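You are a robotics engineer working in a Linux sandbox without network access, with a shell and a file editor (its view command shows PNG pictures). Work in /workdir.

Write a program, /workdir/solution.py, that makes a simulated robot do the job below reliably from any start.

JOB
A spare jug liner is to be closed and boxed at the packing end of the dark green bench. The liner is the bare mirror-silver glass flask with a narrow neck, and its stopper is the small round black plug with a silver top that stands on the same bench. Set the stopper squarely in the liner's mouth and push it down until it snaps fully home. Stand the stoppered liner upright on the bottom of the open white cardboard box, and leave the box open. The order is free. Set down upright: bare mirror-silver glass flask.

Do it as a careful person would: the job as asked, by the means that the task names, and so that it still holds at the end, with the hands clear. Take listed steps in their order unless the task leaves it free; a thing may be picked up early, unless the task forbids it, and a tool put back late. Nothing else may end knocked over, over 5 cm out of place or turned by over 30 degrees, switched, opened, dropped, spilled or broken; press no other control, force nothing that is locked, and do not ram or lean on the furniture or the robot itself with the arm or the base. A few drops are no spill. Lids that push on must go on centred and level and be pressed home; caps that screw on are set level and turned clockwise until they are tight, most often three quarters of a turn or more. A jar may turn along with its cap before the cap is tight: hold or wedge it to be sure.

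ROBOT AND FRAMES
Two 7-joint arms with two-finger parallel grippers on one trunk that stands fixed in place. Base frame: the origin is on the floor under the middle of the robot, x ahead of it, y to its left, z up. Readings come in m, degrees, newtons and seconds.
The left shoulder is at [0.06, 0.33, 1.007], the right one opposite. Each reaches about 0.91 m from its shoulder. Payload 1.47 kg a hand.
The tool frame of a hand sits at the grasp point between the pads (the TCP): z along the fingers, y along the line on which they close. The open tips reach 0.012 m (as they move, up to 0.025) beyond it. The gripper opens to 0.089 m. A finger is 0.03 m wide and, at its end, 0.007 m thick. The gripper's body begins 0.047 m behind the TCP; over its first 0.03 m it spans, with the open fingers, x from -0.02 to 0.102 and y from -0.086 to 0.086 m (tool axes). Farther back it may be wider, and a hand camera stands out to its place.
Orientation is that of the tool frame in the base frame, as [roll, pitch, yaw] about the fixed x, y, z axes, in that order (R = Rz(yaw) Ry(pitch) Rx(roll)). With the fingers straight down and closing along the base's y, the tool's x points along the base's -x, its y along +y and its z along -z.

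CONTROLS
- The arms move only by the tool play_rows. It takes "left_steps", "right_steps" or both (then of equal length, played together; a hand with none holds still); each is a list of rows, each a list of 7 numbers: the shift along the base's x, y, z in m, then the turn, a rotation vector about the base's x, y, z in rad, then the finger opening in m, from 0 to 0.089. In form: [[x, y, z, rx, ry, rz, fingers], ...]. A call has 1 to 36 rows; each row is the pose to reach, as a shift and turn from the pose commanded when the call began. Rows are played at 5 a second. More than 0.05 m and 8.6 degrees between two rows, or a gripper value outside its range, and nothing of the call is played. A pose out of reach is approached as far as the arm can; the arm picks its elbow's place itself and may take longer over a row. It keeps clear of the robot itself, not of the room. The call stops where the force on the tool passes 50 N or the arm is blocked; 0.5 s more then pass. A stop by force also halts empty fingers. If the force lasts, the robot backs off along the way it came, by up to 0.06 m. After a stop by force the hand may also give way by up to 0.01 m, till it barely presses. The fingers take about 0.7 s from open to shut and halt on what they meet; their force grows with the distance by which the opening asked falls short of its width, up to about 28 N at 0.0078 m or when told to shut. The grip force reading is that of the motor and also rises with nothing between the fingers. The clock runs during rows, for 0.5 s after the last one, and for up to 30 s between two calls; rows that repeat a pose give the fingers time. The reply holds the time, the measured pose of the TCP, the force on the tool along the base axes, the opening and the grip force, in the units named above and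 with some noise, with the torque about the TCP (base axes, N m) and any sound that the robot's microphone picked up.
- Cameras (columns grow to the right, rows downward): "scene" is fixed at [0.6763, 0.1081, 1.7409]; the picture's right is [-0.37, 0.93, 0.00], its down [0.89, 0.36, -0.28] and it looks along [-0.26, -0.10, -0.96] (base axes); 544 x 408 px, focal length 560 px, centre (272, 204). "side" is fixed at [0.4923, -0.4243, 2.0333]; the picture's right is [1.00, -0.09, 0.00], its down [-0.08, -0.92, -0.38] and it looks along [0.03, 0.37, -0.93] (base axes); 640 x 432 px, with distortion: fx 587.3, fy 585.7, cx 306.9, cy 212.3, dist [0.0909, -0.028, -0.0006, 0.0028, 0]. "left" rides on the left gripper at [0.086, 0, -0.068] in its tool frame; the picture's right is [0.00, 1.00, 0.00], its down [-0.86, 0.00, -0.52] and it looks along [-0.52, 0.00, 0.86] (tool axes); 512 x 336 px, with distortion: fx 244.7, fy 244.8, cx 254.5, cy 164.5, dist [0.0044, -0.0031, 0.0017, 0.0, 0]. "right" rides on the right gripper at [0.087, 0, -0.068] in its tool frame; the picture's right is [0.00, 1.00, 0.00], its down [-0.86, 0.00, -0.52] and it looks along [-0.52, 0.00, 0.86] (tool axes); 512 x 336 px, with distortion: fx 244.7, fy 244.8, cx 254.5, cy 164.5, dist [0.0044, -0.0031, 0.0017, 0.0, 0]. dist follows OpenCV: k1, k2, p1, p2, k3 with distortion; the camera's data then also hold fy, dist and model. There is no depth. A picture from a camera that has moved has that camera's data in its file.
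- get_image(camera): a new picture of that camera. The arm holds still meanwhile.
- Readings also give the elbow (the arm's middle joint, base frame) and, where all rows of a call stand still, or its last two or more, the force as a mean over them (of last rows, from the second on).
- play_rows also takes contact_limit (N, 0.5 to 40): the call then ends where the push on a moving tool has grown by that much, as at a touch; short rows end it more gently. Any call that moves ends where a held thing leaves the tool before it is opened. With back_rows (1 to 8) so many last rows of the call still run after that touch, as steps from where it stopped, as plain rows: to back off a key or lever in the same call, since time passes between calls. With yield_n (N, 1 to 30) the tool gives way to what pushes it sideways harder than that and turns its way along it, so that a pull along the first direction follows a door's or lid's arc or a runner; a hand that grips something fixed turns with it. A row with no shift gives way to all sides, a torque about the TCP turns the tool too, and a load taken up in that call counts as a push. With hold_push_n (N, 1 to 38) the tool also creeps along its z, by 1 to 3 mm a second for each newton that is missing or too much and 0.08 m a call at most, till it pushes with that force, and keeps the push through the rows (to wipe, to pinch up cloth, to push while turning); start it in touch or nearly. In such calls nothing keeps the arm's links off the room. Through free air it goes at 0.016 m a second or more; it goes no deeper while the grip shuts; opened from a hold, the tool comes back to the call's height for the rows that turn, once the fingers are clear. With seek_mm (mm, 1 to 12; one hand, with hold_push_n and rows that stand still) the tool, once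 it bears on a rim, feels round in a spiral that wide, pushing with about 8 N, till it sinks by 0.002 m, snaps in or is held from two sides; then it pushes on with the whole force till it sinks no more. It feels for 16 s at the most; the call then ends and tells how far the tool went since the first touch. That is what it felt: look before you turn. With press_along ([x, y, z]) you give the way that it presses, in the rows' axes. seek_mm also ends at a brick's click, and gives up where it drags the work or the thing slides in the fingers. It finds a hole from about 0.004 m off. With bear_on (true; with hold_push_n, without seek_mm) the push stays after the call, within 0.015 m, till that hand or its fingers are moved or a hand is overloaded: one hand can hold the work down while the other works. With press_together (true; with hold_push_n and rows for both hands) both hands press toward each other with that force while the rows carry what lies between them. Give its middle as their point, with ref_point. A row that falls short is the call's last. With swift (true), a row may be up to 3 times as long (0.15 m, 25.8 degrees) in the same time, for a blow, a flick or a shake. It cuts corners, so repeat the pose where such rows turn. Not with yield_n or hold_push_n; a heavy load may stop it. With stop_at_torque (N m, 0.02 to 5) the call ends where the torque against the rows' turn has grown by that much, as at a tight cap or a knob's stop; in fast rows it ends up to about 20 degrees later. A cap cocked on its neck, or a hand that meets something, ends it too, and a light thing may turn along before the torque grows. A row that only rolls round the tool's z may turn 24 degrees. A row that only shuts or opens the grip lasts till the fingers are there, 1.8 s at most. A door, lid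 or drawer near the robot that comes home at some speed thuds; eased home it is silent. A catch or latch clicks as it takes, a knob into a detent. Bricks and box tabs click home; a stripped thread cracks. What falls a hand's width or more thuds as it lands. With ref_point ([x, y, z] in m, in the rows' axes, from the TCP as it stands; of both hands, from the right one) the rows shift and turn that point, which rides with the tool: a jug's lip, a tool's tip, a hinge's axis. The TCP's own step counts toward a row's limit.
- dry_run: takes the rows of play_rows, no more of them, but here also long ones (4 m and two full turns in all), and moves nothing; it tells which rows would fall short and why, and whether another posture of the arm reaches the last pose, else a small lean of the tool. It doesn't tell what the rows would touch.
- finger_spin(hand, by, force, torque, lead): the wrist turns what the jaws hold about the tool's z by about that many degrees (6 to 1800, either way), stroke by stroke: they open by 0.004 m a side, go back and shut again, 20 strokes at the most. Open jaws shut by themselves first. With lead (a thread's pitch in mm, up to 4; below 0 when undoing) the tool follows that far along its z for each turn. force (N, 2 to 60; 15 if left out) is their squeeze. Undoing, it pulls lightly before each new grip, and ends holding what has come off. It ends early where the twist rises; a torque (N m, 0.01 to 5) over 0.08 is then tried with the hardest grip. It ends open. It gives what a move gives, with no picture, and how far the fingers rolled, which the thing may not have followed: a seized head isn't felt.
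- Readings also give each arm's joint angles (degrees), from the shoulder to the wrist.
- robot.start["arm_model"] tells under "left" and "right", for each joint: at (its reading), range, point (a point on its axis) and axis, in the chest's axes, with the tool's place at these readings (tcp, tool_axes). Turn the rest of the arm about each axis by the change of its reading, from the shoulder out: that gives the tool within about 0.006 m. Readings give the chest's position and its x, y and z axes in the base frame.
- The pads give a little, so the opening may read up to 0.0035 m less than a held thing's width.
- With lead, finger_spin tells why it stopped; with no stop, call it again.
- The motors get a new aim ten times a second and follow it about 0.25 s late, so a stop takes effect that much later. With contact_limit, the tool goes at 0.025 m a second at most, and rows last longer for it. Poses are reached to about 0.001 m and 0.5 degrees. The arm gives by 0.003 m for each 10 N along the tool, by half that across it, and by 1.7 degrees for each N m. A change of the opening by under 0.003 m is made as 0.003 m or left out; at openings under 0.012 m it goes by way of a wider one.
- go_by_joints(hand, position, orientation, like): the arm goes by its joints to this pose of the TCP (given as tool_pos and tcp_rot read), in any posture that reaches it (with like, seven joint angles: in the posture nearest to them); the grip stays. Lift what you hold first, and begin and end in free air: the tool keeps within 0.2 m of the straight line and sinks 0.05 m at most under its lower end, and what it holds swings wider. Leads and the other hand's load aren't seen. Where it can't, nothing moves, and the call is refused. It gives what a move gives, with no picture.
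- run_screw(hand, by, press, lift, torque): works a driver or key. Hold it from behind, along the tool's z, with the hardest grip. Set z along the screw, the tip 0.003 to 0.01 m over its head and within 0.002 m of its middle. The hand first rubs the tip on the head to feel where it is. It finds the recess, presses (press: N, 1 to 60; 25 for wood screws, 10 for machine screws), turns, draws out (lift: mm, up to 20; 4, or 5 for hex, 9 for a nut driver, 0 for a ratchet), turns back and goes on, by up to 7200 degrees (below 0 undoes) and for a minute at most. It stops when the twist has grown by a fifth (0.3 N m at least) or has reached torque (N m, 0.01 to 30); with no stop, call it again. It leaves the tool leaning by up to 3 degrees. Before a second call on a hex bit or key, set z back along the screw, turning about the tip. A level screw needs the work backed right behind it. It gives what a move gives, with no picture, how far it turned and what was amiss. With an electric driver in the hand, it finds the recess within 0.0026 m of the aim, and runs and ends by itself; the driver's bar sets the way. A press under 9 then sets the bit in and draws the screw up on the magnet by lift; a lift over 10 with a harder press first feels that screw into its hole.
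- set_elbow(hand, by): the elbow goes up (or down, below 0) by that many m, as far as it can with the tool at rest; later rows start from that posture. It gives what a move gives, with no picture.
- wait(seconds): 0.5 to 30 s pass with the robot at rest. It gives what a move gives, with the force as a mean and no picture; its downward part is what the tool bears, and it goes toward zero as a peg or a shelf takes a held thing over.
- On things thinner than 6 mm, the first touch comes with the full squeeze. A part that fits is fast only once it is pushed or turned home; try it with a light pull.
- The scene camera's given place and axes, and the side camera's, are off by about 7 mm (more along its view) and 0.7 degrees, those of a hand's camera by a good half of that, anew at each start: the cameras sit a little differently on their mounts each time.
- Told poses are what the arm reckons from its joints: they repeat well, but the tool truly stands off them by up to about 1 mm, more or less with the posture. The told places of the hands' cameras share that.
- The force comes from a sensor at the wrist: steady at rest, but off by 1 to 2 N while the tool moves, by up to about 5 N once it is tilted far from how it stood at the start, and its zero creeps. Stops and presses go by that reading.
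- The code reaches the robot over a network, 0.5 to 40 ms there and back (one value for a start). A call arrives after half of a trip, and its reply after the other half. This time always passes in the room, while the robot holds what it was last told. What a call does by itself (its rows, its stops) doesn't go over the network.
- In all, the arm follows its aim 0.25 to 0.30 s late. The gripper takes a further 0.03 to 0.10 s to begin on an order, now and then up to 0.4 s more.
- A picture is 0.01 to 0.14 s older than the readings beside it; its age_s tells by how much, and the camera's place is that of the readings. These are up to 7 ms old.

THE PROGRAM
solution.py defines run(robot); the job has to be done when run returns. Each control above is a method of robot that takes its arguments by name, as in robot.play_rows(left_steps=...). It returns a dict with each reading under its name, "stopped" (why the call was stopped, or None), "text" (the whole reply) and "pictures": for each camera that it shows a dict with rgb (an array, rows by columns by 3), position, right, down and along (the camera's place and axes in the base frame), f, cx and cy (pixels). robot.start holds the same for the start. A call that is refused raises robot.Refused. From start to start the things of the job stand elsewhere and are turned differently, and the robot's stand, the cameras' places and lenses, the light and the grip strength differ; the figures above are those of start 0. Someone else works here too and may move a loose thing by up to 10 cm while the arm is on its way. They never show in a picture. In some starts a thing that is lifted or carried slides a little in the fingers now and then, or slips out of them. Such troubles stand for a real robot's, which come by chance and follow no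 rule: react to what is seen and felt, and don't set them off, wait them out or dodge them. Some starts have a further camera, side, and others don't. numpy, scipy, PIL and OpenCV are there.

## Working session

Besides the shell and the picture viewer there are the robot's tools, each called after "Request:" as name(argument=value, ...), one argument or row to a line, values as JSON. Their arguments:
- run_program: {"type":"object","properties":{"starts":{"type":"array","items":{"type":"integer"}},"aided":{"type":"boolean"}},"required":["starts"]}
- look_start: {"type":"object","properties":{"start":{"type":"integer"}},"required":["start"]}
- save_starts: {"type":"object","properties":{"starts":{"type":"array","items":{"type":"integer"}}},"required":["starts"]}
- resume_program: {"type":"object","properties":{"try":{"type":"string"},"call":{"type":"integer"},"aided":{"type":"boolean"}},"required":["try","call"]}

Start 0 reads:
t: 0.0
left_tool_pos: [0.3523, 0.1707, 1.1317]
left_tcp_rot: [-180.0, 0.0, -180.0]
left_force: [0.0, 0.0, 0.0]
left_wrist_torque: [0.0, 0.0, 0.0]
left_opening: 0.0888
left_grip_force: 0.1
left_joint angles: [68.6, -31.2, -27.4, 114.5, -13.8, 93.7, -136.2]
left_elbow: [0.0421, 0.4431, 1.2819]
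right_tool_pos: [0.3688, -0.133, 1.1199]
right_tcp_rot: [-179.9, 0.0, 180.0]
right_force: [0.0, 0.0, 0.0]
right_wrist_torque: [0.0, 0.0, 0.0]
right_opening: 0.0888
right_grip_force: 0.1
right_joint angles: [60.5, -22.6, -21.5, 112.2, -8.1, 89.1, -139.3]
right_elbow: [0.043, -0.398, 1.2959]
chest position: [-0.0, -0.0, 1.007]
chest axes: [[1.0, 0.0, 0.0], [0.0, 1.0, 0.0], [0.0, 0.0, 1.0]]
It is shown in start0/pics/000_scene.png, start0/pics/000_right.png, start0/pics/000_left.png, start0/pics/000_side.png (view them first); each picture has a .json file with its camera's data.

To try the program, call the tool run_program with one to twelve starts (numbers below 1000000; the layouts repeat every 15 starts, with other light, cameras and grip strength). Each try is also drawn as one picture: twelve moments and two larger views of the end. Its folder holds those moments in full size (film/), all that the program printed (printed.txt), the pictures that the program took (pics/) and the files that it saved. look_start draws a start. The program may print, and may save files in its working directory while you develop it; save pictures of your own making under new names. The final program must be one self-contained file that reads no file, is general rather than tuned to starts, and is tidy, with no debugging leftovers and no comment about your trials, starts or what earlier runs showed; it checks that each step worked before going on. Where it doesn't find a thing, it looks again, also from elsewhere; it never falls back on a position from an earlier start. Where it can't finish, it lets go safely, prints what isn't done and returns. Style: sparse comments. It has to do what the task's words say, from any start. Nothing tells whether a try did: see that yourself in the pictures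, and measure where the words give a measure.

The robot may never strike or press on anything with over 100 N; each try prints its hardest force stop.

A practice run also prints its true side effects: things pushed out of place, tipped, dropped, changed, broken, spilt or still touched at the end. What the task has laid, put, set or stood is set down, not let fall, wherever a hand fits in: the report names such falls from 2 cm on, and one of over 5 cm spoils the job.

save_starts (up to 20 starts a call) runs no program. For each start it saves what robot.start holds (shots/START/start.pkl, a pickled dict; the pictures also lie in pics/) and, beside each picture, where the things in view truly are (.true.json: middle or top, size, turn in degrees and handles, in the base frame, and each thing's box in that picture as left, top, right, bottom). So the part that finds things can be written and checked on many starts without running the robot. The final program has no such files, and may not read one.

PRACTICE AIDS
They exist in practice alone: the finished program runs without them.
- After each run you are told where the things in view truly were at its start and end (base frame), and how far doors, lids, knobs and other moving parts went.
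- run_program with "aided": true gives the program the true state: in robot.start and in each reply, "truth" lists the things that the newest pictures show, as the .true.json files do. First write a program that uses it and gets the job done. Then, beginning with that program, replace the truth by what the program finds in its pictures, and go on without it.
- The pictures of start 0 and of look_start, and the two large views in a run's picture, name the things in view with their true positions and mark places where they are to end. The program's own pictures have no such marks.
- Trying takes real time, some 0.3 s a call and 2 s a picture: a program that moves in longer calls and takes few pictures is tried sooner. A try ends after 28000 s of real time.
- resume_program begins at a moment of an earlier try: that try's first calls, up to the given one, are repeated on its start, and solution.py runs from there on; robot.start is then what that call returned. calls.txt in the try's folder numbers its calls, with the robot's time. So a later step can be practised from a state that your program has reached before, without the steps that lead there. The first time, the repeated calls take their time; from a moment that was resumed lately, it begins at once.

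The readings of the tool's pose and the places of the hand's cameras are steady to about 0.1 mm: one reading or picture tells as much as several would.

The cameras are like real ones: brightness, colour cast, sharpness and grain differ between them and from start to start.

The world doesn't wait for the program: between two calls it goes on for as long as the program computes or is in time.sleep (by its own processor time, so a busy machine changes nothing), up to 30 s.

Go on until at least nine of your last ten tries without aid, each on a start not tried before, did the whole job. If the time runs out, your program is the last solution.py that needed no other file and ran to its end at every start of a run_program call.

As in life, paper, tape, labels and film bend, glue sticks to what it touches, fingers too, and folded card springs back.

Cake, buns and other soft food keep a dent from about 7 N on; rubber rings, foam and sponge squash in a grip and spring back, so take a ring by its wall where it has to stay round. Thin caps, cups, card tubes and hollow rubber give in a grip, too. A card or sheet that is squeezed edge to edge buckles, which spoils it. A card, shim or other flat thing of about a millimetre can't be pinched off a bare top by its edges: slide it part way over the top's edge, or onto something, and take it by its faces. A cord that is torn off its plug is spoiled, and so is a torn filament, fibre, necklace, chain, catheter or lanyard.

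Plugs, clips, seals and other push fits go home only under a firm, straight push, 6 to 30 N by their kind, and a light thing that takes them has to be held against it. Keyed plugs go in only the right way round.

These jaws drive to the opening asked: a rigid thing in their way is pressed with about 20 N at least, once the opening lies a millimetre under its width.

```bash
cd /workdir; ls -laR . | head -50; cat start0/pics/*.json; nproc; python3 -V; pip list 2>/dev/null
```

```text
.:
total 16
drwxr-xr-x  4 agent agent 4096 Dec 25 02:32 .
drwxr-xr-x 22 root  root  4096 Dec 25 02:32 ..
drwxr-xr-x  2 agent agent 4096 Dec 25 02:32 pics
drwxr-xr-x  3 agent agent 4096 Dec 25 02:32 start0

./pics:
total 8
drwxr-xr-x 2 agent agent 4096 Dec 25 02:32 .
drwxr-xr-x 4 agent agent 4096 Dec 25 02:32 ..

./start0:
total 12
drwxr-xr-x 3 agent agent 4096 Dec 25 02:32 .
drwxr-xr-x 4 agent agent 4096 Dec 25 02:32 ..
drwxr-xr-x 2 agent agent 4096 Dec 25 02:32 pics

./start0/pics:
total 1152
drwxr-xr-x 2 agent agent   4096 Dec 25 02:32 .
drwxr-xr-x 3 agent agent   4096 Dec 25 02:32 ..
-rw-r--r-- 1 agent agent    272 Jan  1  1970 000_left.json
-rw-r--r-- 1 agent agent 211237 Jan  1  1970 000_left.png
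-rw-r--r-- 1 agent agent    272 Jan  1  1970 000_right.json
-rw-r--r-- 1 agent agent 220508 Jan  1  1970 000_right.png
-rw-r--r-- 1 agent agent    198 Jan  1  1970 000_scene.json
-rw-r--r-- 1 agent agent 282011 Jan  1  1970 000_scene.png
-rw-r--r-- 1 agent agent    276 Jan  1  1970 000_side.json
-rw-r--r-- 1 agent agent 434187 Jan  1  1970 000_side.png
{"position": [0.2657, 0.1708, 1.1993], "right": [0.0013, 1.0, -0.0001], "down": [0.8558, -0.0011, 0.5174], "along": [0.5174, -0.0008, -0.8558], "f": 244.7, "cx": 254.5, "cy": 164.5, "fy": 244.8, "dist": [0.0044, -0.0031, 0.0017, 0.0, 0], "model": "radial", "age_s": 0.027}{"position": [0.2822, -0.1325, 1.1884], "right": [0.0012, 1.0, -0.0021], "down": [0.8556, 0.0001, 0.5175], "along": [0.5175, -0.0025, -0.8556], "f": 244.7, "cx": 254.5, "cy": 164.5, "fy": 244.8, "dist": [0.0044, -0.0031, 0.0017, 0.0, 0], "model": "radial", "age_s": 0.053}{"position": [0.6763, 0.1081, 1.7409], "right": [-0.3716, 0.9284, 0.0], "down": [0.8912, 0.3567, -0.2802], "along": [-0.2602, -0.1041, -0.9599], "f": 560.5, "cx": 272.0, "cy": 204.0, "age_s": 0.077}{"position": [0.4923, -0.4243, 2.0333], "right": [0.9959, -0.0906, 0.0], "down": [-0.084, -0.9229, -0.3759], "along": [0.0341, 0.3743, -0.9267], "f": 587.3, "cx": 306.9, "cy": 212.3, "fy": 585.7, "dist": [0.0909, -0.028, -0.0006, 0.0028, 0], "model": "radial", "age_s": 0.104}2
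Python 3.13.15
```

View /workdir/start0/pics/000_scene.png

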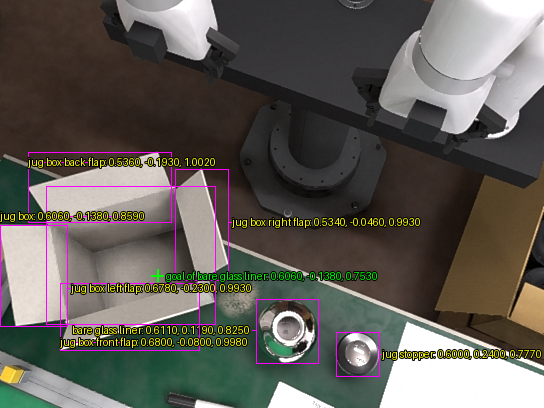

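View /workdir/start0/pics/000_side.png

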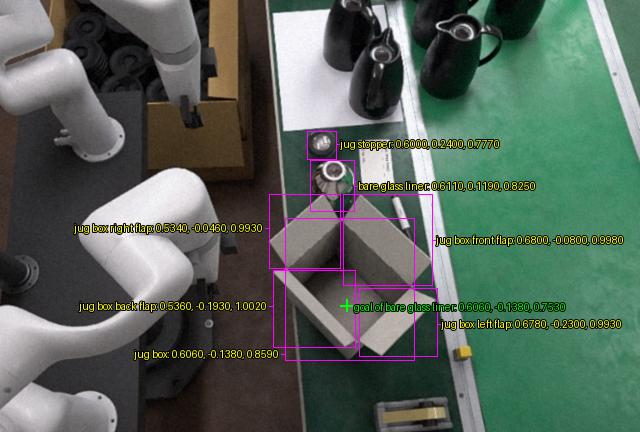

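View /workdir/start0/pics/000_left.png

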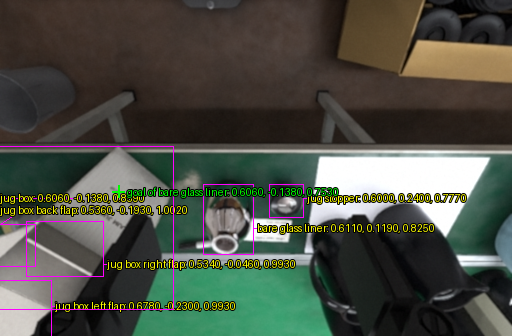

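View /workdir/start0/pics/000_right.png

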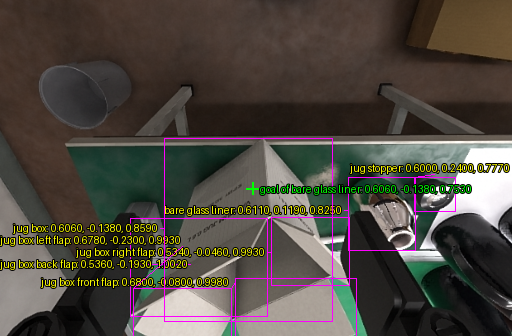

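Request:
save_starts(
  starts=[0,1,2,3,4,5,6,7,8,9,10,11,12,13,14,15,16,17,18,19],
)

```text
shots/0: start.pkl, pics/000_scene.true.json, pics/000_right.true.json, pics/000_left.true.json, pics/000_side.true.json
shots/1: start.pkl, pics/000_scene.true.json, pics/000_right.true.json, pics/000_left.true.json, pics/000_side.true.json
shots/2: start.pkl, pics/000_scene.true.json, pics/000_right.true.json, pics/000_left.true.json, pics/000_side.true.json
shots/3: start.pkl, pics/000_scene.true.json, pics/000_right.true.json, pics/000_left.true.json, pics/000_side.true.json
shots/4: start.pkl, pics/000_scene.true.json, pics/000_right.true.json, pics/000_left.true.json, pics/000_side.true.json
shots/5: start.pkl, pics/000_scene.true.json, pics/000_right.true.json, pics/000_left.true.json, pics/000_side.true.json
shots/6: start.pkl, pics/000_scene.true.json, pics/000_right.true.json, pics/000_left.true.json, pics/000_side.true.json
shots/7: start.pkl, pics/000_scene.true.json, pics/000_right.true.json, pics/000_left.true.json, pics/000_side.true.json
shots/8: start.pkl, pics/000_scene.true.json, pics/000_right.true.json, pics/000_left.true.json, pics/000_side.true.json
shots/9: start.pkl, pics/000_scene.true.json, pics/000_right.true.json, pics/000_left.true.json, pics/000_side.true.json
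shots/10: start.pkl, pics/000_scene.true.json, pics/000_right.true.json, pics/000_left.true.json, pics/000_side.true.json
shots/11: start.pkl, pics/000_scene.true.json, pics/000_right.true.json, pics/000_left.true.json, pics/000_side.true.json
shots/12: start.pkl, pics/000_scene.true.json, pics/000_right.true.json, pics/000_left.true.json, pics/000_side.true.json
shots/13: start.pkl, pics/000_scene.true.json, pics/000_right.true.json, pics/000_left.true.json, pics/000_side.true.json
shots/14: start.pkl, pics/000_scene.true.json, pics/000_right.true.json, pics/000_left.true.json, pics/000_side.true.json
shots/15: start.pkl, pics/000_scene.true.json, pics/000_right.true.json, pics/000_left.true.json, pics/000_side.true.json
shots/16: start.pkl, pics/000_scene.true.json, pics/000_right.true.json, pics/000_left.true.json, pics/000_side.true.json
shots/17: start.pkl, pics/000_scene.true.json, pics/000_right.true.json, pics/000_left.true.json, pics/000_side.true.json
shots/18: start.pkl, pics/000_scene.true.json, pics/000_right.true.json, pics/000_left.true.json, pics/000_side.true.json
shots/19: start.pkl, pics/000_scene.true.json, pics/000_right.true.json, pics/000_left.true.json, pics/000_side.true.json
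```

```bash
cd /workdir; ls -R shots/0 shots/1; cat shots/0/pics/000_scene.true.json; echo; python3 -c "
import pickle
d=pickle.load(open('shots/0/start.pkl','rb'))
for k,v in d.items():
    if k=='pictures':
        for c,p in v.items(): print(c,{a:(b.shape if a=='rgb' else b) for a,b in p.items()})
    else: print(k,':',v)
"; python3 -c "import cv2,scipy,numpy;print(cv2.__version__,scipy.__version__,numpy.__version__)"; python3 -c "import matplotlib" ; python3 -c "import sklearn"; python3 -c "import torch"; python3 -c "import mujoco"; free -g
```

```text
shots/0:
pics
start.pkl

shots/0/pics:
000_left.json
000_left.png
000_left.true.json
000_right.json
000_right.png
000_right.true.json
000_scene.json
000_scene.png
000_scene.true.json
000_side.json
000_side.png
000_side.true.json

shots/1:
pics
start.pkl

shots/1/pics:
000_left.json
000_left.png
000_left.true.json
000_right.json
000_right.png
000_right.true.json
000_scene.json
000_scene.png
000_scene.true.json
000_side.json
000_side.png
000_side.true.json
{"time_s": 0.0, "things": [{"name": "bare glass liner", "centre": [0.611, 0.119, 0.825], "size": [0.1, 0.1, 0.151], "yaw": -22.0, "tilt": 0, "foot_top_z": [0.75, 0.901], "box": [256, 299, 318, 363]}, {"name": "gift box", "top": [0.606, -0.138, 0.753], "size": [0.184, 0.144], "yaw": 128.0}, {"name": "jug box back flap", "centre": [0.536, -0.193, 1.002], "handles": [[0.528, -0.2, 1.025]], "moves": "turns", "axis": [0.62, -0.78, 0.0], "pivot": [0.548, -0.184, 0.969], "now": 25.0, "shut_open": [-90.0, 35.0], "box": [28, 152, 171, 222]}, {"name": "jug box right flap", "centre": [0.534, -0.046, 0.993], "handles": [[0.523, -0.033, 1.012]], "moves": "turns", "axis": [-0.78, -0.62, 0.0], "pivot": [0.548, -0.065, 0.965], "now": 40.0, "shut_open": [-90.0, 40.0], "box": [175, 169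, 228, 280]}, {"name": "jug box front flap", "centre": [0.68, -0.08, 0.998], "handles": [[0.692, -0.07, 1.02]], "moves": "turns", "axis": [-0.62, 0.78, 0.0], "pivot": [0.664, -0.092, 0.969], "now": 35.0, "shut_open": [-90.0, 35.0], "box": [60, 283, 199, 350]}, {"name": "jug box left flap", "centre": [0.678, -0.23, 0.993], "handles": [[0.689, -0.243, 1.012]], "moves": "turns", "axis": [0.78, 0.62, 0.0], "pivot": [0.664, -0.211, 0.965], "now": 40.0, "shut_open": [-90.0, 40.0], "box": [0, 225, 67, 326]}, {"name": "jug box", "centre": [0.606, -0.138, 0.859], "size": [0.19, 0.15, 0.219], "yaw": 128.0, "tilt": 0, "foot_top_z": [0.75, 0.969], "box": [46, 186, 215, 324]}, {"name": "jug stopper", "centre": [0.6, 0.24, 0.777], "size": [0.07, 0.07, 0.055], "yaw": -90.0, "tilt": 0, "foot_top_z": [0.75, 0.805], "box": [336, 332, 379, 376]}]}
stopped : None
text : t: 0.0
left_tool_pos: [0.3523, 0.1707, 1.1317]
left_tcp_rot: [-180.0, 0.0, -180.0]
left_force: [0.0, 0.0, 0.0]
left_wrist_torque: [0.0, 0.0, 0.0]
left_opening: 0.0888
left_grip_force: 0.1
left_joint angles: [68.6, -31.2, -27.4, 114.5, -13.8, 93.7, -136.2]
left_elbow: [0.0421, 0.4431, 1.2819]
right_tool_pos: [0.3688, -0.133, 1.1199]
right_tcp_rot: [-179.9, 0.0, 180.0]
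right_force: [0.0, 0.0, 0.0]
right_wrist_torque: [0.0, 0.0, 0.0]
right_opening: 0.0888
right_grip_force: 0.1
right_joint angles: [60.5, -22.6, -21.5, 112.2, -8.1, 89.1, -139.3]
right_elbow: [0.043, -0.398, 1.2959]
chest position: [-0.0, -0.0, 1.007]
chest axes: [[1.0, 0.0, 0.0], [0.0, 1.0, 0.0], [0.0, 0.0, 1.0]]
t : 0.0
left_tool_pos : [0.3523, 0.1707, 1.1317]
left_tcp_rot : [-180.0, 0.0, -180.0]
left_force : [0.0, 0.0, 0.0]
left_wrist_torque : [0.0, 0.0, 0.0]
left_opening : 0.0888
left_grip_force : 0.1
left_joint angles : [68.6, -31.2, -27.4, 114.5, -13.8, 93.7, -136.2]
left_elbow : [0.0421, 0.4431, 1.2819]
right_tool_pos : [0.3688, -0.133, 1.1199]
right_tcp_rot : [-179.9, 0.0, 180.0]
right_force : [0.0, 0.0, 0.0]
right_wrist_torque : [0.0, 0.0, 0.0]
right_opening : 0.0888
right_grip_force : 0.1
right_joint angles : [60.5, -22.6, -21.5, 112.2, -8.1, 89.1, -139.3]
right_elbow : [0.043, -0.398, 1.2959]
chest position : [-0.0, -0.0, 1.007]
chest axes : [[1.0, 0.0, 0.0], [0.0, 1.0, 0.0], [0.0, 0.0, 1.0]]
scene {'position': array([0.6763, 0.1081, 1.7409]), 'right': array([-0.3716,  0.9284,  0.    ]), 'down': array([ 0.8912,  0.3567, -0.2802]), 'along': array([-0.2602, -0.1041, -0.9599]), 'f': 560.5, 'cx': 272.0, 'cy': 204.0, 'age_s': 0.077, 'rgb': (408, 544, 3)}
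right {'position': array([ 0.2822, -0.1325,  1.1884]), 'right': array([ 0.0012,  1.    , -0.0021]), 'down': array([8.556e-01, 1.000e-04, 5.175e-01]), 'along': array([ 0.5175, -0.0025, -0.8556]), 'f': 244.7, 'cx': 254.5, 'cy': 164.5, 'fy': 244.8, 'dist': array([ 0.0044, -0.0031,  0.0017,  0.    ,  0.    ]), 'model': 'radial', 'age_s': 0.053, 'rgb': (336, 512, 3)}
left {'position': array([0.2657, 0.1708, 1.1993]), 'right': array([ 1.3e-03,  1.0e+00, -1.0e-04]), 'down': array([ 0.8558, -0.0011,  0.5174]), 'along': array([ 5.174e-01, -8.000e-04, -8.558e-01]), 'f': 244.7, 'cx': 254.5, 'cy': 164.5, 'fy': 244.8, 'dist': array([ 0.0044, -0.0031,  0.0017,  0.    ,  0.    ]), 'model': 'radial', 'age_s': 0.027, 'rgb': (336, 512, 3)}
side {'position': array([ 0.4923, -0.4243,  2.0333]), 'right': array([ 0.9959, -0.0906,  0.    ]), 'down': array([-0.084 , -0.9229, -0.3759]), 'along': array([ 0.0341,  0.3743, -0.9267]), 'f': 587.3, 'cx': 306.9, 'cy': 212.3, 'fy': 585.7, 'dist': array([ 0.0909, -0.028 , -0.0006,  0.0028,  0.    ]), 'model': 'radial', 'age_s': 0.104, 'rgb': (432, 640, 3)}
arm_model : {'left': {'at': [68.61, -31.18, -27.38, 114.53, -13.82, 93.66, -136.18], 'range': [[-175.0, 175.0], [-116.0, 118.0], [-175.0, 175.0], [-3.0, 181.0], [-175.0, 175.0], [-95.0, 178.0], [-175.0, 175.0]], 'point': [[0.06, 0.33, 0.0], [0.06, 0.33, 0.0], [0.0047, 0.4713, 0.2507], [0.0417, 0.4429, 0.2748], [0.2977, 0.2229, 0.3715], [0.2977, 0.2229, 0.3715], [0.3525, 0.1703, 0.2745]], 'axis': [[0.0, 0.0, -1.0], [0.9311, 0.3648, 0.0], [0.1889, -0.4821, -0.8555], [0.6833, 0.6902, -0.2381], [-0.72, 0.6911, -0.0631], [0.6925, 0.7215, 0.0003], [0.0004, -0.0007, 1.0]], 'slides': [False, False, False, False, False, False, False], 'tcp': [0.3524, 0.1704, 0.1247], 'tool_axes': [[-1.0, 0.0001, 0.0004], [0.0001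, 1.0, 0.0007], [-0.0004, 0.0007, -1.0]]}, 'right': {'at': [60.5, -22.6, -21.47, 112.2, -8.11, 89.05, -139.29], 'range': [[-175.0, 175.0], [-116.0, 118.0], [-175.0, 175.0], [-3.0, 181.0], [-175.0, 175.0], [-95.0, 178.0], [-175.0, 175.0]], 'point': [[0.06, -0.33, 0.0], [0.06, -0.33, 0.0], [0.0046, -0.428, 0.2705], [0.0435, -0.3982, 0.2893], [0.3113, -0.1823, 0.3599], [0.3113, -0.1823, 0.3599], [0.3688, -0.1328, 0.2628]], 'axis': [[0.0, 0.0, 1.0], [-0.8704, 0.4924, 0.0], [-0.1892, -0.3344, 0.9232], [-0.6436, 0.7523, 0.1406], [0.7581, 0.6519, -0.0178], [-0.652, 0.7582, -0.0005], [-0.0006, -0.0012, -1.0]], 'slides': [False, False, False, False, False, False, False], 'tcp': [0.3688, -0.133, 0.113], 'tool_axes': [[-1.0, 0.0002, 0.0006], [0.0002, 1.0, -0.0012], [-0.0006, -0.0012, -1.0]]}}
4.12.0 1.16.1 2.3.5
               total        used        free      shared  buff/cache   available
Mem:               3           0           3           0           0           3
Swap:              0           0           0Traceback (most recent call last):
  File "<string>", line 1, in <module>
    import matplotlib
ModuleNotFoundError: No module named 'matplotlib'
Traceback (most recent call last):
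  File "<string>", line 1, in <module>
    import sklearn
ModuleNotFoundError: No module named 'sklearn'
Traceback (most recent call last):
  File "<string>", line 1, in <module>
    import torch
ModuleNotFoundError: No module named 'torch'
```

```bash
cd /workdir; mkdir -p dev; cat > dev/summ.py <<'E'
import pickle,json,glob,sys,numpy as np,cv2,os
for s in sorted(int(x) for x in os.listdir('shots')):
    d=pickle.load(open(f'shots/{s}/start.pkl','rb'))
    th={}
    for f in glob.glob(f'shots/{s}/pics/*.true.json'):
        for t in json.load(open(f))['things']: th[t['name']]=t
    print(s, list(d['pictures']), 'L',d['left_tool_pos'],'R',d['right_tool_pos'], 'scene',d['pictures']['scene']['position'],d['pictures']['scene']['f'],d['pictures']['scene']['rgb'].shape)
    for n in ['bare glass liner','jug stopper','jug box']:
        t=th.get(n)
        print('   ',n,t and (t['centre'],t['size'],t['yaw'],t['foot_top_z']))
    print('    flaps',[(t['now']) for n,t in th.items() if 'flap' in n],[n for n in th if 'flap' not in n and n not in ['bare glass liner','jug stopper','jug box','gift box']])
E
python3 dev/summ.py
cat > dev/mont.py <<'E'
import pickle,sys,numpy as np,cv2
cam=sys.argv[1]; ss=[int(x) for x in sys.argv[3:]]
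ims=[]
for s in ss:
    d=pickle.load(open(f'shots/{s}/start.pkl','rb'))
    if cam not in d['pictures']: continue
    im=d['pictures'][cam]['rgb'][:,:,::-1].copy()
    cv2.putText(im,str(s),(5,20),0,0.7,(0,255,255),2); ims.append(im)
H=max(i.shape[0] for i in ims);W=max(i.shape[1] for i in ims)
n=3
out=np.zeros((H*((len(ims)+n-1)//n),W*n,3),np.uint8)
for k,i in enumerate(ims): out[k//n*H:k//n*H+i.shape[0],k%n*W:k%n*W+i.shape[1]]=i
cv2.imwrite(sys.argv[2],out)
E
python3 dev/mont.py scene dev/m1.png 0 1 2 3 4 5 6 7 8;python3 dev/mont.py scene dev/m2.png 9 10 11 12 13 14 15 16 17
```

```text
0 ['scene', 'right', 'left', 'side'] L [0.3523, 0.1707, 1.1317] R [0.3688, -0.133, 1.1199] scene [0.6763 0.1081 1.7409] 560.5 (408, 544, 3)
    bare glass liner ([0.611, 0.119, 0.825], [0.1, 0.1, 0.151], -22.0, [0.75, 0.901])
    jug stopper ([0.6, 0.24, 0.777], [0.07, 0.07, 0.055], -90.0, [0.75, 0.805])
    jug box ([0.606, -0.138, 0.859], [0.19, 0.15, 0.219], 128.0, [0.75, 0.969])
    flaps [25.0, 40.0, 35.0, 40.0] []
1 ['scene', 'right', 'left', 'side'] L [0.4226, 0.1889, 1.0469] R [0.4027, -0.228, 1.102] scene [0.8013 0.0205 1.7697] 560.5 (408, 544, 3)
    bare glass liner ([0.608, 0.018, 0.825], [0.1, 0.1, 0.151], -176.0, [0.75, 0.901])
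    jug stopper ([0.6, 0.14, 0.777], [0.07, 0.07, 0.055], -90.0, [0.75, 0.805])
    jug box ([0.693, -0.263, 0.859], [0.19, 0.15, 0.219], -120.0, [0.75, 0.969])
    flaps [35.0, 40.0, 40.0, 25.0] ['silicone seal ring', 'vacuum jug', "vacuum jug's liner", 'packing paper', 'leak test card']
2 ['scene', 'right', 'left', 'side'] L [0.4344, 0.1594, 1.0611] R [0.4233, -0.1872, 1.0565] scene [0.338  0.0172 1.7944] 546.2 (408, 544, 3)
    bare glass liner ([0.552, 0.036, 0.825], [0.1, 0.1, 0.151], -81.0, [0.75, 0.901])
    jug stopper ([0.6, 0.24, 0.777], [0.07, 0.07, 0.055], -90.0, [0.75, 0.805])
    jug box ([0.685, -0.228, 0.859], [0.19, 0.15, 0.219], 160.0, [0.75, 0.969])
    flaps [40.0, 25.0, 35.0, 40.0] ['silicone seal ring', 'vacuum jug', 'leak test card', "vacuum jug's liner"]
3 ['scene', 'right', 'left', 'side'] L [0.4138, 0.2067, 1.0795] R [0.3606, -0.1528, 1.1274] scene [0.4208 0.0692 1.7597] 560.5 (408, 544, 3)
    bare glass liner ([0.576, 0.051, 0.825], [0.1, 0.1, 0.151], -152.0, [0.75, 0.901])
    jug stopper ([0.6, 0.19, 0.777], [0.07, 0.07, 0.055], -90.0, [0.75, 0.805])
    jug box ([0.596, -0.22, 0.859], [0.19, 0.15, 0.219], -74.0, [0.75, 0.969])
    flaps [35.0, 40.0, 25.0, 40.0] ['silicone seal ring', 'vacuum jug', "vacuum jug's liner"]
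4 ['scene', 'right', 'left', 'side'] L [0.421, 0.1925, 1.0322] R [0.3574, -0.1594, 1.105] scene [0.6844 0.1175 1.7268] 560.5 (408, 544, 3)
    bare glass liner ([0.565, 0.014, 0.825], [0.1, 0.1, 0.151], 3.0, [0.75, 0.901])
    jug stopper ([0.55, 0.19, 0.777], [0.07, 0.07, 0.055], -90.0, [0.75, 0.805])
    jug box ([0.538, -0.24, 0.859], [0.19, 0.15, 0.219], -70.0, [0.75, 0.969])
    flaps [35.0, 40.0, 25.0, 40.0] ['silicone seal ring', 'vacuum jug', "vacuum jug's liner", 'leak test card', 'jug base']
5 ['scene', 'right', 'left', 'side'] L [0.4276, 0.1765, 1.0755] R [0.4224, -0.2631, 1.0618] scene [0.7066 0.0337 1.7285] 560.5 (408, 544, 3)
    bare glass liner ([0.511, -0.023, 0.825], [0.1, 0.1, 0.151], -88.0, [0.75, 0.901])
    jug stopper ([0.55, 0.14, 0.777], [0.07, 0.07, 0.055], -90.0, [0.75, 0.805])
    jug box ([0.549, -0.223, 0.859], [0.19, 0.15, 0.219], -61.0, [0.75, 0.969])
    flaps [35.0, 40.0, 40.0, 25.0] ['silicone seal ring', 'vacuum jug', "vacuum jug's liner", 'leak test card', 'packing paper']
6 ['scene', 'right', 'left', 'side'] L [0.4264, 0.1804, 1.051] R [0.4152, -0.2042, 1.0586] scene [0.3735 0.0813 1.7834] 560.5 (408, 544, 3)
    bare glass liner ([0.6, 0.027, 0.825], [0.1, 0.1, 0.151], -144.0, [0.75, 0.901])
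    jug stopper ([0.55, 0.24, 0.777], [0.07, 0.07, 0.055], -90.0, [0.75, 0.805])
    jug box ([0.619, -0.216, 0.859], [0.19, 0.15, 0.219], -67.0, [0.75, 0.969])
    flaps [35.0, 40.0, 40.0, 25.0] ['silicone seal ring', 'vacuum jug', 'leak test card', "vacuum jug's liner", 'tape dispenser', 'marker pen', 'jug base']
7 ['scene', 'right', 'left', 'side'] L [0.4335, 0.1624, 1.0704] R [0.3985, -0.2358, 1.1055] scene [ 0.8068 -0.0682  1.7438] 560.5 (408, 544, 3)
    bare glass liner ([0.608, -0.06, 0.825], [0.1, 0.1, 0.151], 50.0, [0.75, 0.901])
    jug stopper ([0.6, 0.14, 0.777], [0.07, 0.07, 0.055], -90.0, [0.75, 0.805])
    jug box ([0.597, -0.315, 0.859], [0.19, 0.15, 0.219], -14.0, [0.75, 0.969])
    flaps [40.0, 25.0, 35.0, 40.0] ['silicone seal ring', 'vacuum jug', "vacuum jug's liner", 'leak test card']
8 ['scene', 'right', 'left', 'side'] L [0.3378, 0.1977, 1.1184] R [0.3792, -0.0981, 1.0685] scene [0.7535 0.0742 1.7887] 560.5 (408, 544, 3)
    bare glass liner ([0.583, 0.077, 0.825], [0.1, 0.1, 0.151], 167.0, [0.75, 0.901])
    jug stopper ([0.6, 0.24, 0.777], [0.07, 0.07, 0.055], -90.0, [0.75, 0.805])
    jug box ([0.729, -0.223, 0.859], [0.19, 0.15, 0.219], 99.0, [0.75, 0.969])
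    flaps [25.0, 40.0, 40.0] []
9 ['scene', 'right', 'left', 'side'] L [0.3581, 0.1583, 1.107] R [0.3731, -0.1183, 1.1231] scene [ 0.4518 -0.1491  1.7861] 550.5 (408, 544, 3)
    bare glass liner ([0.553, 0.019, 0.825], [0.1, 0.1, 0.151], -6.0, [0.75, 0.901])
    jug stopper ([0.6, 0.24, 0.777], [0.07, 0.07, 0.055], -90.0, [0.75, 0.805])
    jug box ([0.675, -0.176, 0.859], [0.19, 0.15, 0.219], -72.0, [0.75, 0.969])
    flaps [35.0, 40.0, 40.0, 25.0] []
10 ['scene', 'right', 'left', 'side'] L [0.3397, 0.1951, 1.1149] R [0.422, -0.1909, 1.0495] scene [0.696  0.018  1.8041] 560.5 (408, 544, 3)
    bare glass liner ([0.592, 0.069, 0.825], [0.1, 0.1, 0.151], -108.0, [0.75, 0.901])
    jug stopper ([0.6, 0.24, 0.777], [0.07, 0.07, 0.055], -90.0, [0.75, 0.805])
    jug box ([0.702, -0.226, 0.859], [0.19, 0.15, 0.219], -22.0, [0.75, 0.969])
    flaps [40.0, 35.0, 25.0, 40.0] []
11 ['scene', 'right', 'left', 'side'] L [0.3727, 0.1204, 1.1361] R [0.3639, -0.1451, 1.1009] scene [0.4643 0.0764 1.7994] 499.2 (408, 544, 3)
    bare glass liner ([0.546, -0.02, 0.825], [0.1, 0.1, 0.151], 167.0, [0.75, 0.901])
    jug stopper ([0.6, 0.19, 0.777], [0.07, 0.07, 0.055], -90.0, [0.75, 0.805])
    jug box ([0.646, -0.279, 0.859], [0.19, 0.15, 0.219], 81.0, [0.75, 0.969])
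    flaps [25.0, 40.0, 40.0, 35.0] []
12 ['scene', 'right', 'left', 'side'] L [0.436, 0.1549, 1.0509] R [0.4365, -0.1529, 1.054] scene [ 0.3583 -0.0322  1.7439] 560.5 (408, 544, 3)
    bare glass liner ([0.564, 0.005, 0.825], [0.1, 0.1, 0.151], 118.0, [0.75, 0.901])
    jug stopper ([0.6, 0.14, 0.777], [0.07, 0.07, 0.055], -90.0, [0.75, 0.805])
    jug box ([0.617, -0.202, 0.859], [0.19, 0.15, 0.219], 161.0, [0.75, 0.969])
    flaps [40.0, 25.0, 35.0, 40.0] ['silicone seal ring', 'vacuum jug', "vacuum jug's liner", 'leak test card', 'packing paper']
13 ['scene', 'right', 'left', 'side'] L [0.4535, 0.0899, 1.0463] R [0.3806, -0.2624, 1.0814] scene [ 0.5743 -0.0976  1.8095] 560.5 (408, 544, 3)
    bare glass liner ([0.6, -0.054, 0.825], [0.1, 0.1, 0.151], -125.0, [0.75, 0.901])
    jug stopper ([0.55, 0.14, 0.777], [0.07, 0.07, 0.055], -90.0, [0.75, 0.805])
    jug box ([0.598, -0.309, 0.859], [0.19, 0.15, 0.219], -133.0, [0.75, 0.969])
    flaps [35.0, 40.0, 25.0, 40.0] ['silicone seal ring', 'vacuum jug', 'leak test card', "vacuum jug's liner", 'marker pen', 'jug base']
14 ['scene', 'right', 'left', 'side'] L [0.4131, 0.2079, 1.0617] R [0.4465, -0.1208, 1.0499] scene [ 0.6806 -0.1358  1.7736] 419.4 (408, 544, 3)
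    bare glass liner ([0.601, 0.069, 0.825], [0.1, 0.1, 0.151], -100.0, [0.75, 0.901])
    jug stopper ([0.6, 0.19, 0.777], [0.07, 0.07, 0.055], -90.0, [0.75, 0.805])
    jug box ([0.689, -0.237, 0.859], [0.19, 0.15, 0.219], 180.0, [0.75, 0.969])
    flaps [40.0, 35.0, 25.0, 40.0] ['silicone seal ring', 'vacuum jug', "vacuum jug's liner", 'leak test card', 'marker pen']
15 ['scene', 'right', 'left', 'side'] L [0.3513, 0.1734, 1.1416] R [0.3857, -0.0688, 1.061] scene [0.5321 0.2054 1.7332] 560.5 (408, 544, 3)
    bare glass liner ([0.611, 0.119, 0.825], [0.1, 0.1, 0.151], -22.0, [0.75, 0.901])
    jug stopper ([0.6, 0.24, 0.777], [0.07, 0.07, 0.055], -90.0, [0.75, 0.805])
    jug box ([0.606, -0.138, 0.859], [0.19, 0.15, 0.219], 128.0, [0.75, 0.969])
    flaps [40.0, 25.0, 35.0, 40.0] []
16 ['scene', 'right', 'left', 'side'] L [0.3762, 0.1087, 1.0995] R [0.4371, -0.1521, 1.0592] scene [ 0.5359 -0.1542  1.7964] 560.5 (408, 544, 3)
    bare glass liner ([0.608, 0.018, 0.825], [0.1, 0.1, 0.151], -176.0, [0.75, 0.901])
    jug stopper ([0.6, 0.14, 0.777], [0.07, 0.07, 0.055], -90.0, [0.75, 0.805])
    jug box ([0.693, -0.263, 0.859], [0.19, 0.15, 0.219], -120.0, [0.75, 0.969])
    flaps [35.0, 40.0, 40.0, 25.0] ['silicone seal ring']
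17 ['scene', 'right', 'left', 'side'] L [0.3675, 0.1357, 1.0948] R [0.3736, -0.1183, 1.1039] scene [0.5364 0.0377 1.8187] 535.9 (408, 544, 3)
    bare glass liner ([0.552, 0.036, 0.825], [0.1, 0.1, 0.151], -81.0, [0.75, 0.901])
    jug stopper ([0.6, 0.24, 0.777], [0.07, 0.07, 0.055], -90.0, [0.75, 0.805])
    jug box ([0.685, -0.228, 0.859], [0.19, 0.15, 0.219], 160.0, [0.75, 0.969])
    flaps [40.0, 25.0, 35.0] []
18 ['scene', 'right', 'left', 'side'] L [0.3675, 0.1339, 1.1064] R [0.4237, -0.1863, 1.0569] scene [0.4616 0.0767 1.7573] 560.5 (408, 544, 3)
    bare glass liner ([0.576, 0.051, 0.825], [0.1, 0.1, 0.151], -152.0, [0.75, 0.901])
    jug stopper ([0.6, 0.19, 0.777], [0.07, 0.07, 0.055], -90.0, [0.75, 0.805])
    jug box ([0.596, -0.22, 0.859], [0.19, 0.15, 0.219], -74.0, [0.75, 0.969])
    flaps [35.0, 40.0, 40.0, 25.0] []
19 ['scene', 'right', 'left', 'side'] L [0.4269, 0.1787, 1.0746] R [0.3587, -0.1573, 1.1335] scene [ 7.0580e-01 -6.0000e-04  1.7401e+00] 560.5 (408, 544, 3)
    bare glass liner ([0.565, 0.014, 0.825], [0.1, 0.1, 0.151], 3.0, [0.75, 0.901])
    jug stopper ([0.55, 0.19, 0.777], [0.07, 0.07, 0.055], -90.0, [0.75, 0.805])
    jug box ([0.538, -0.24, 0.859], [0.19, 0.15, 0.219], -70.0, [0.75, 0.969])
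    flaps [35.0, 40.0, 25.0, 40.0] ['silicone seal ring', 'vacuum jug', "vacuum jug's liner", 'leak test card', 'jug base']
```

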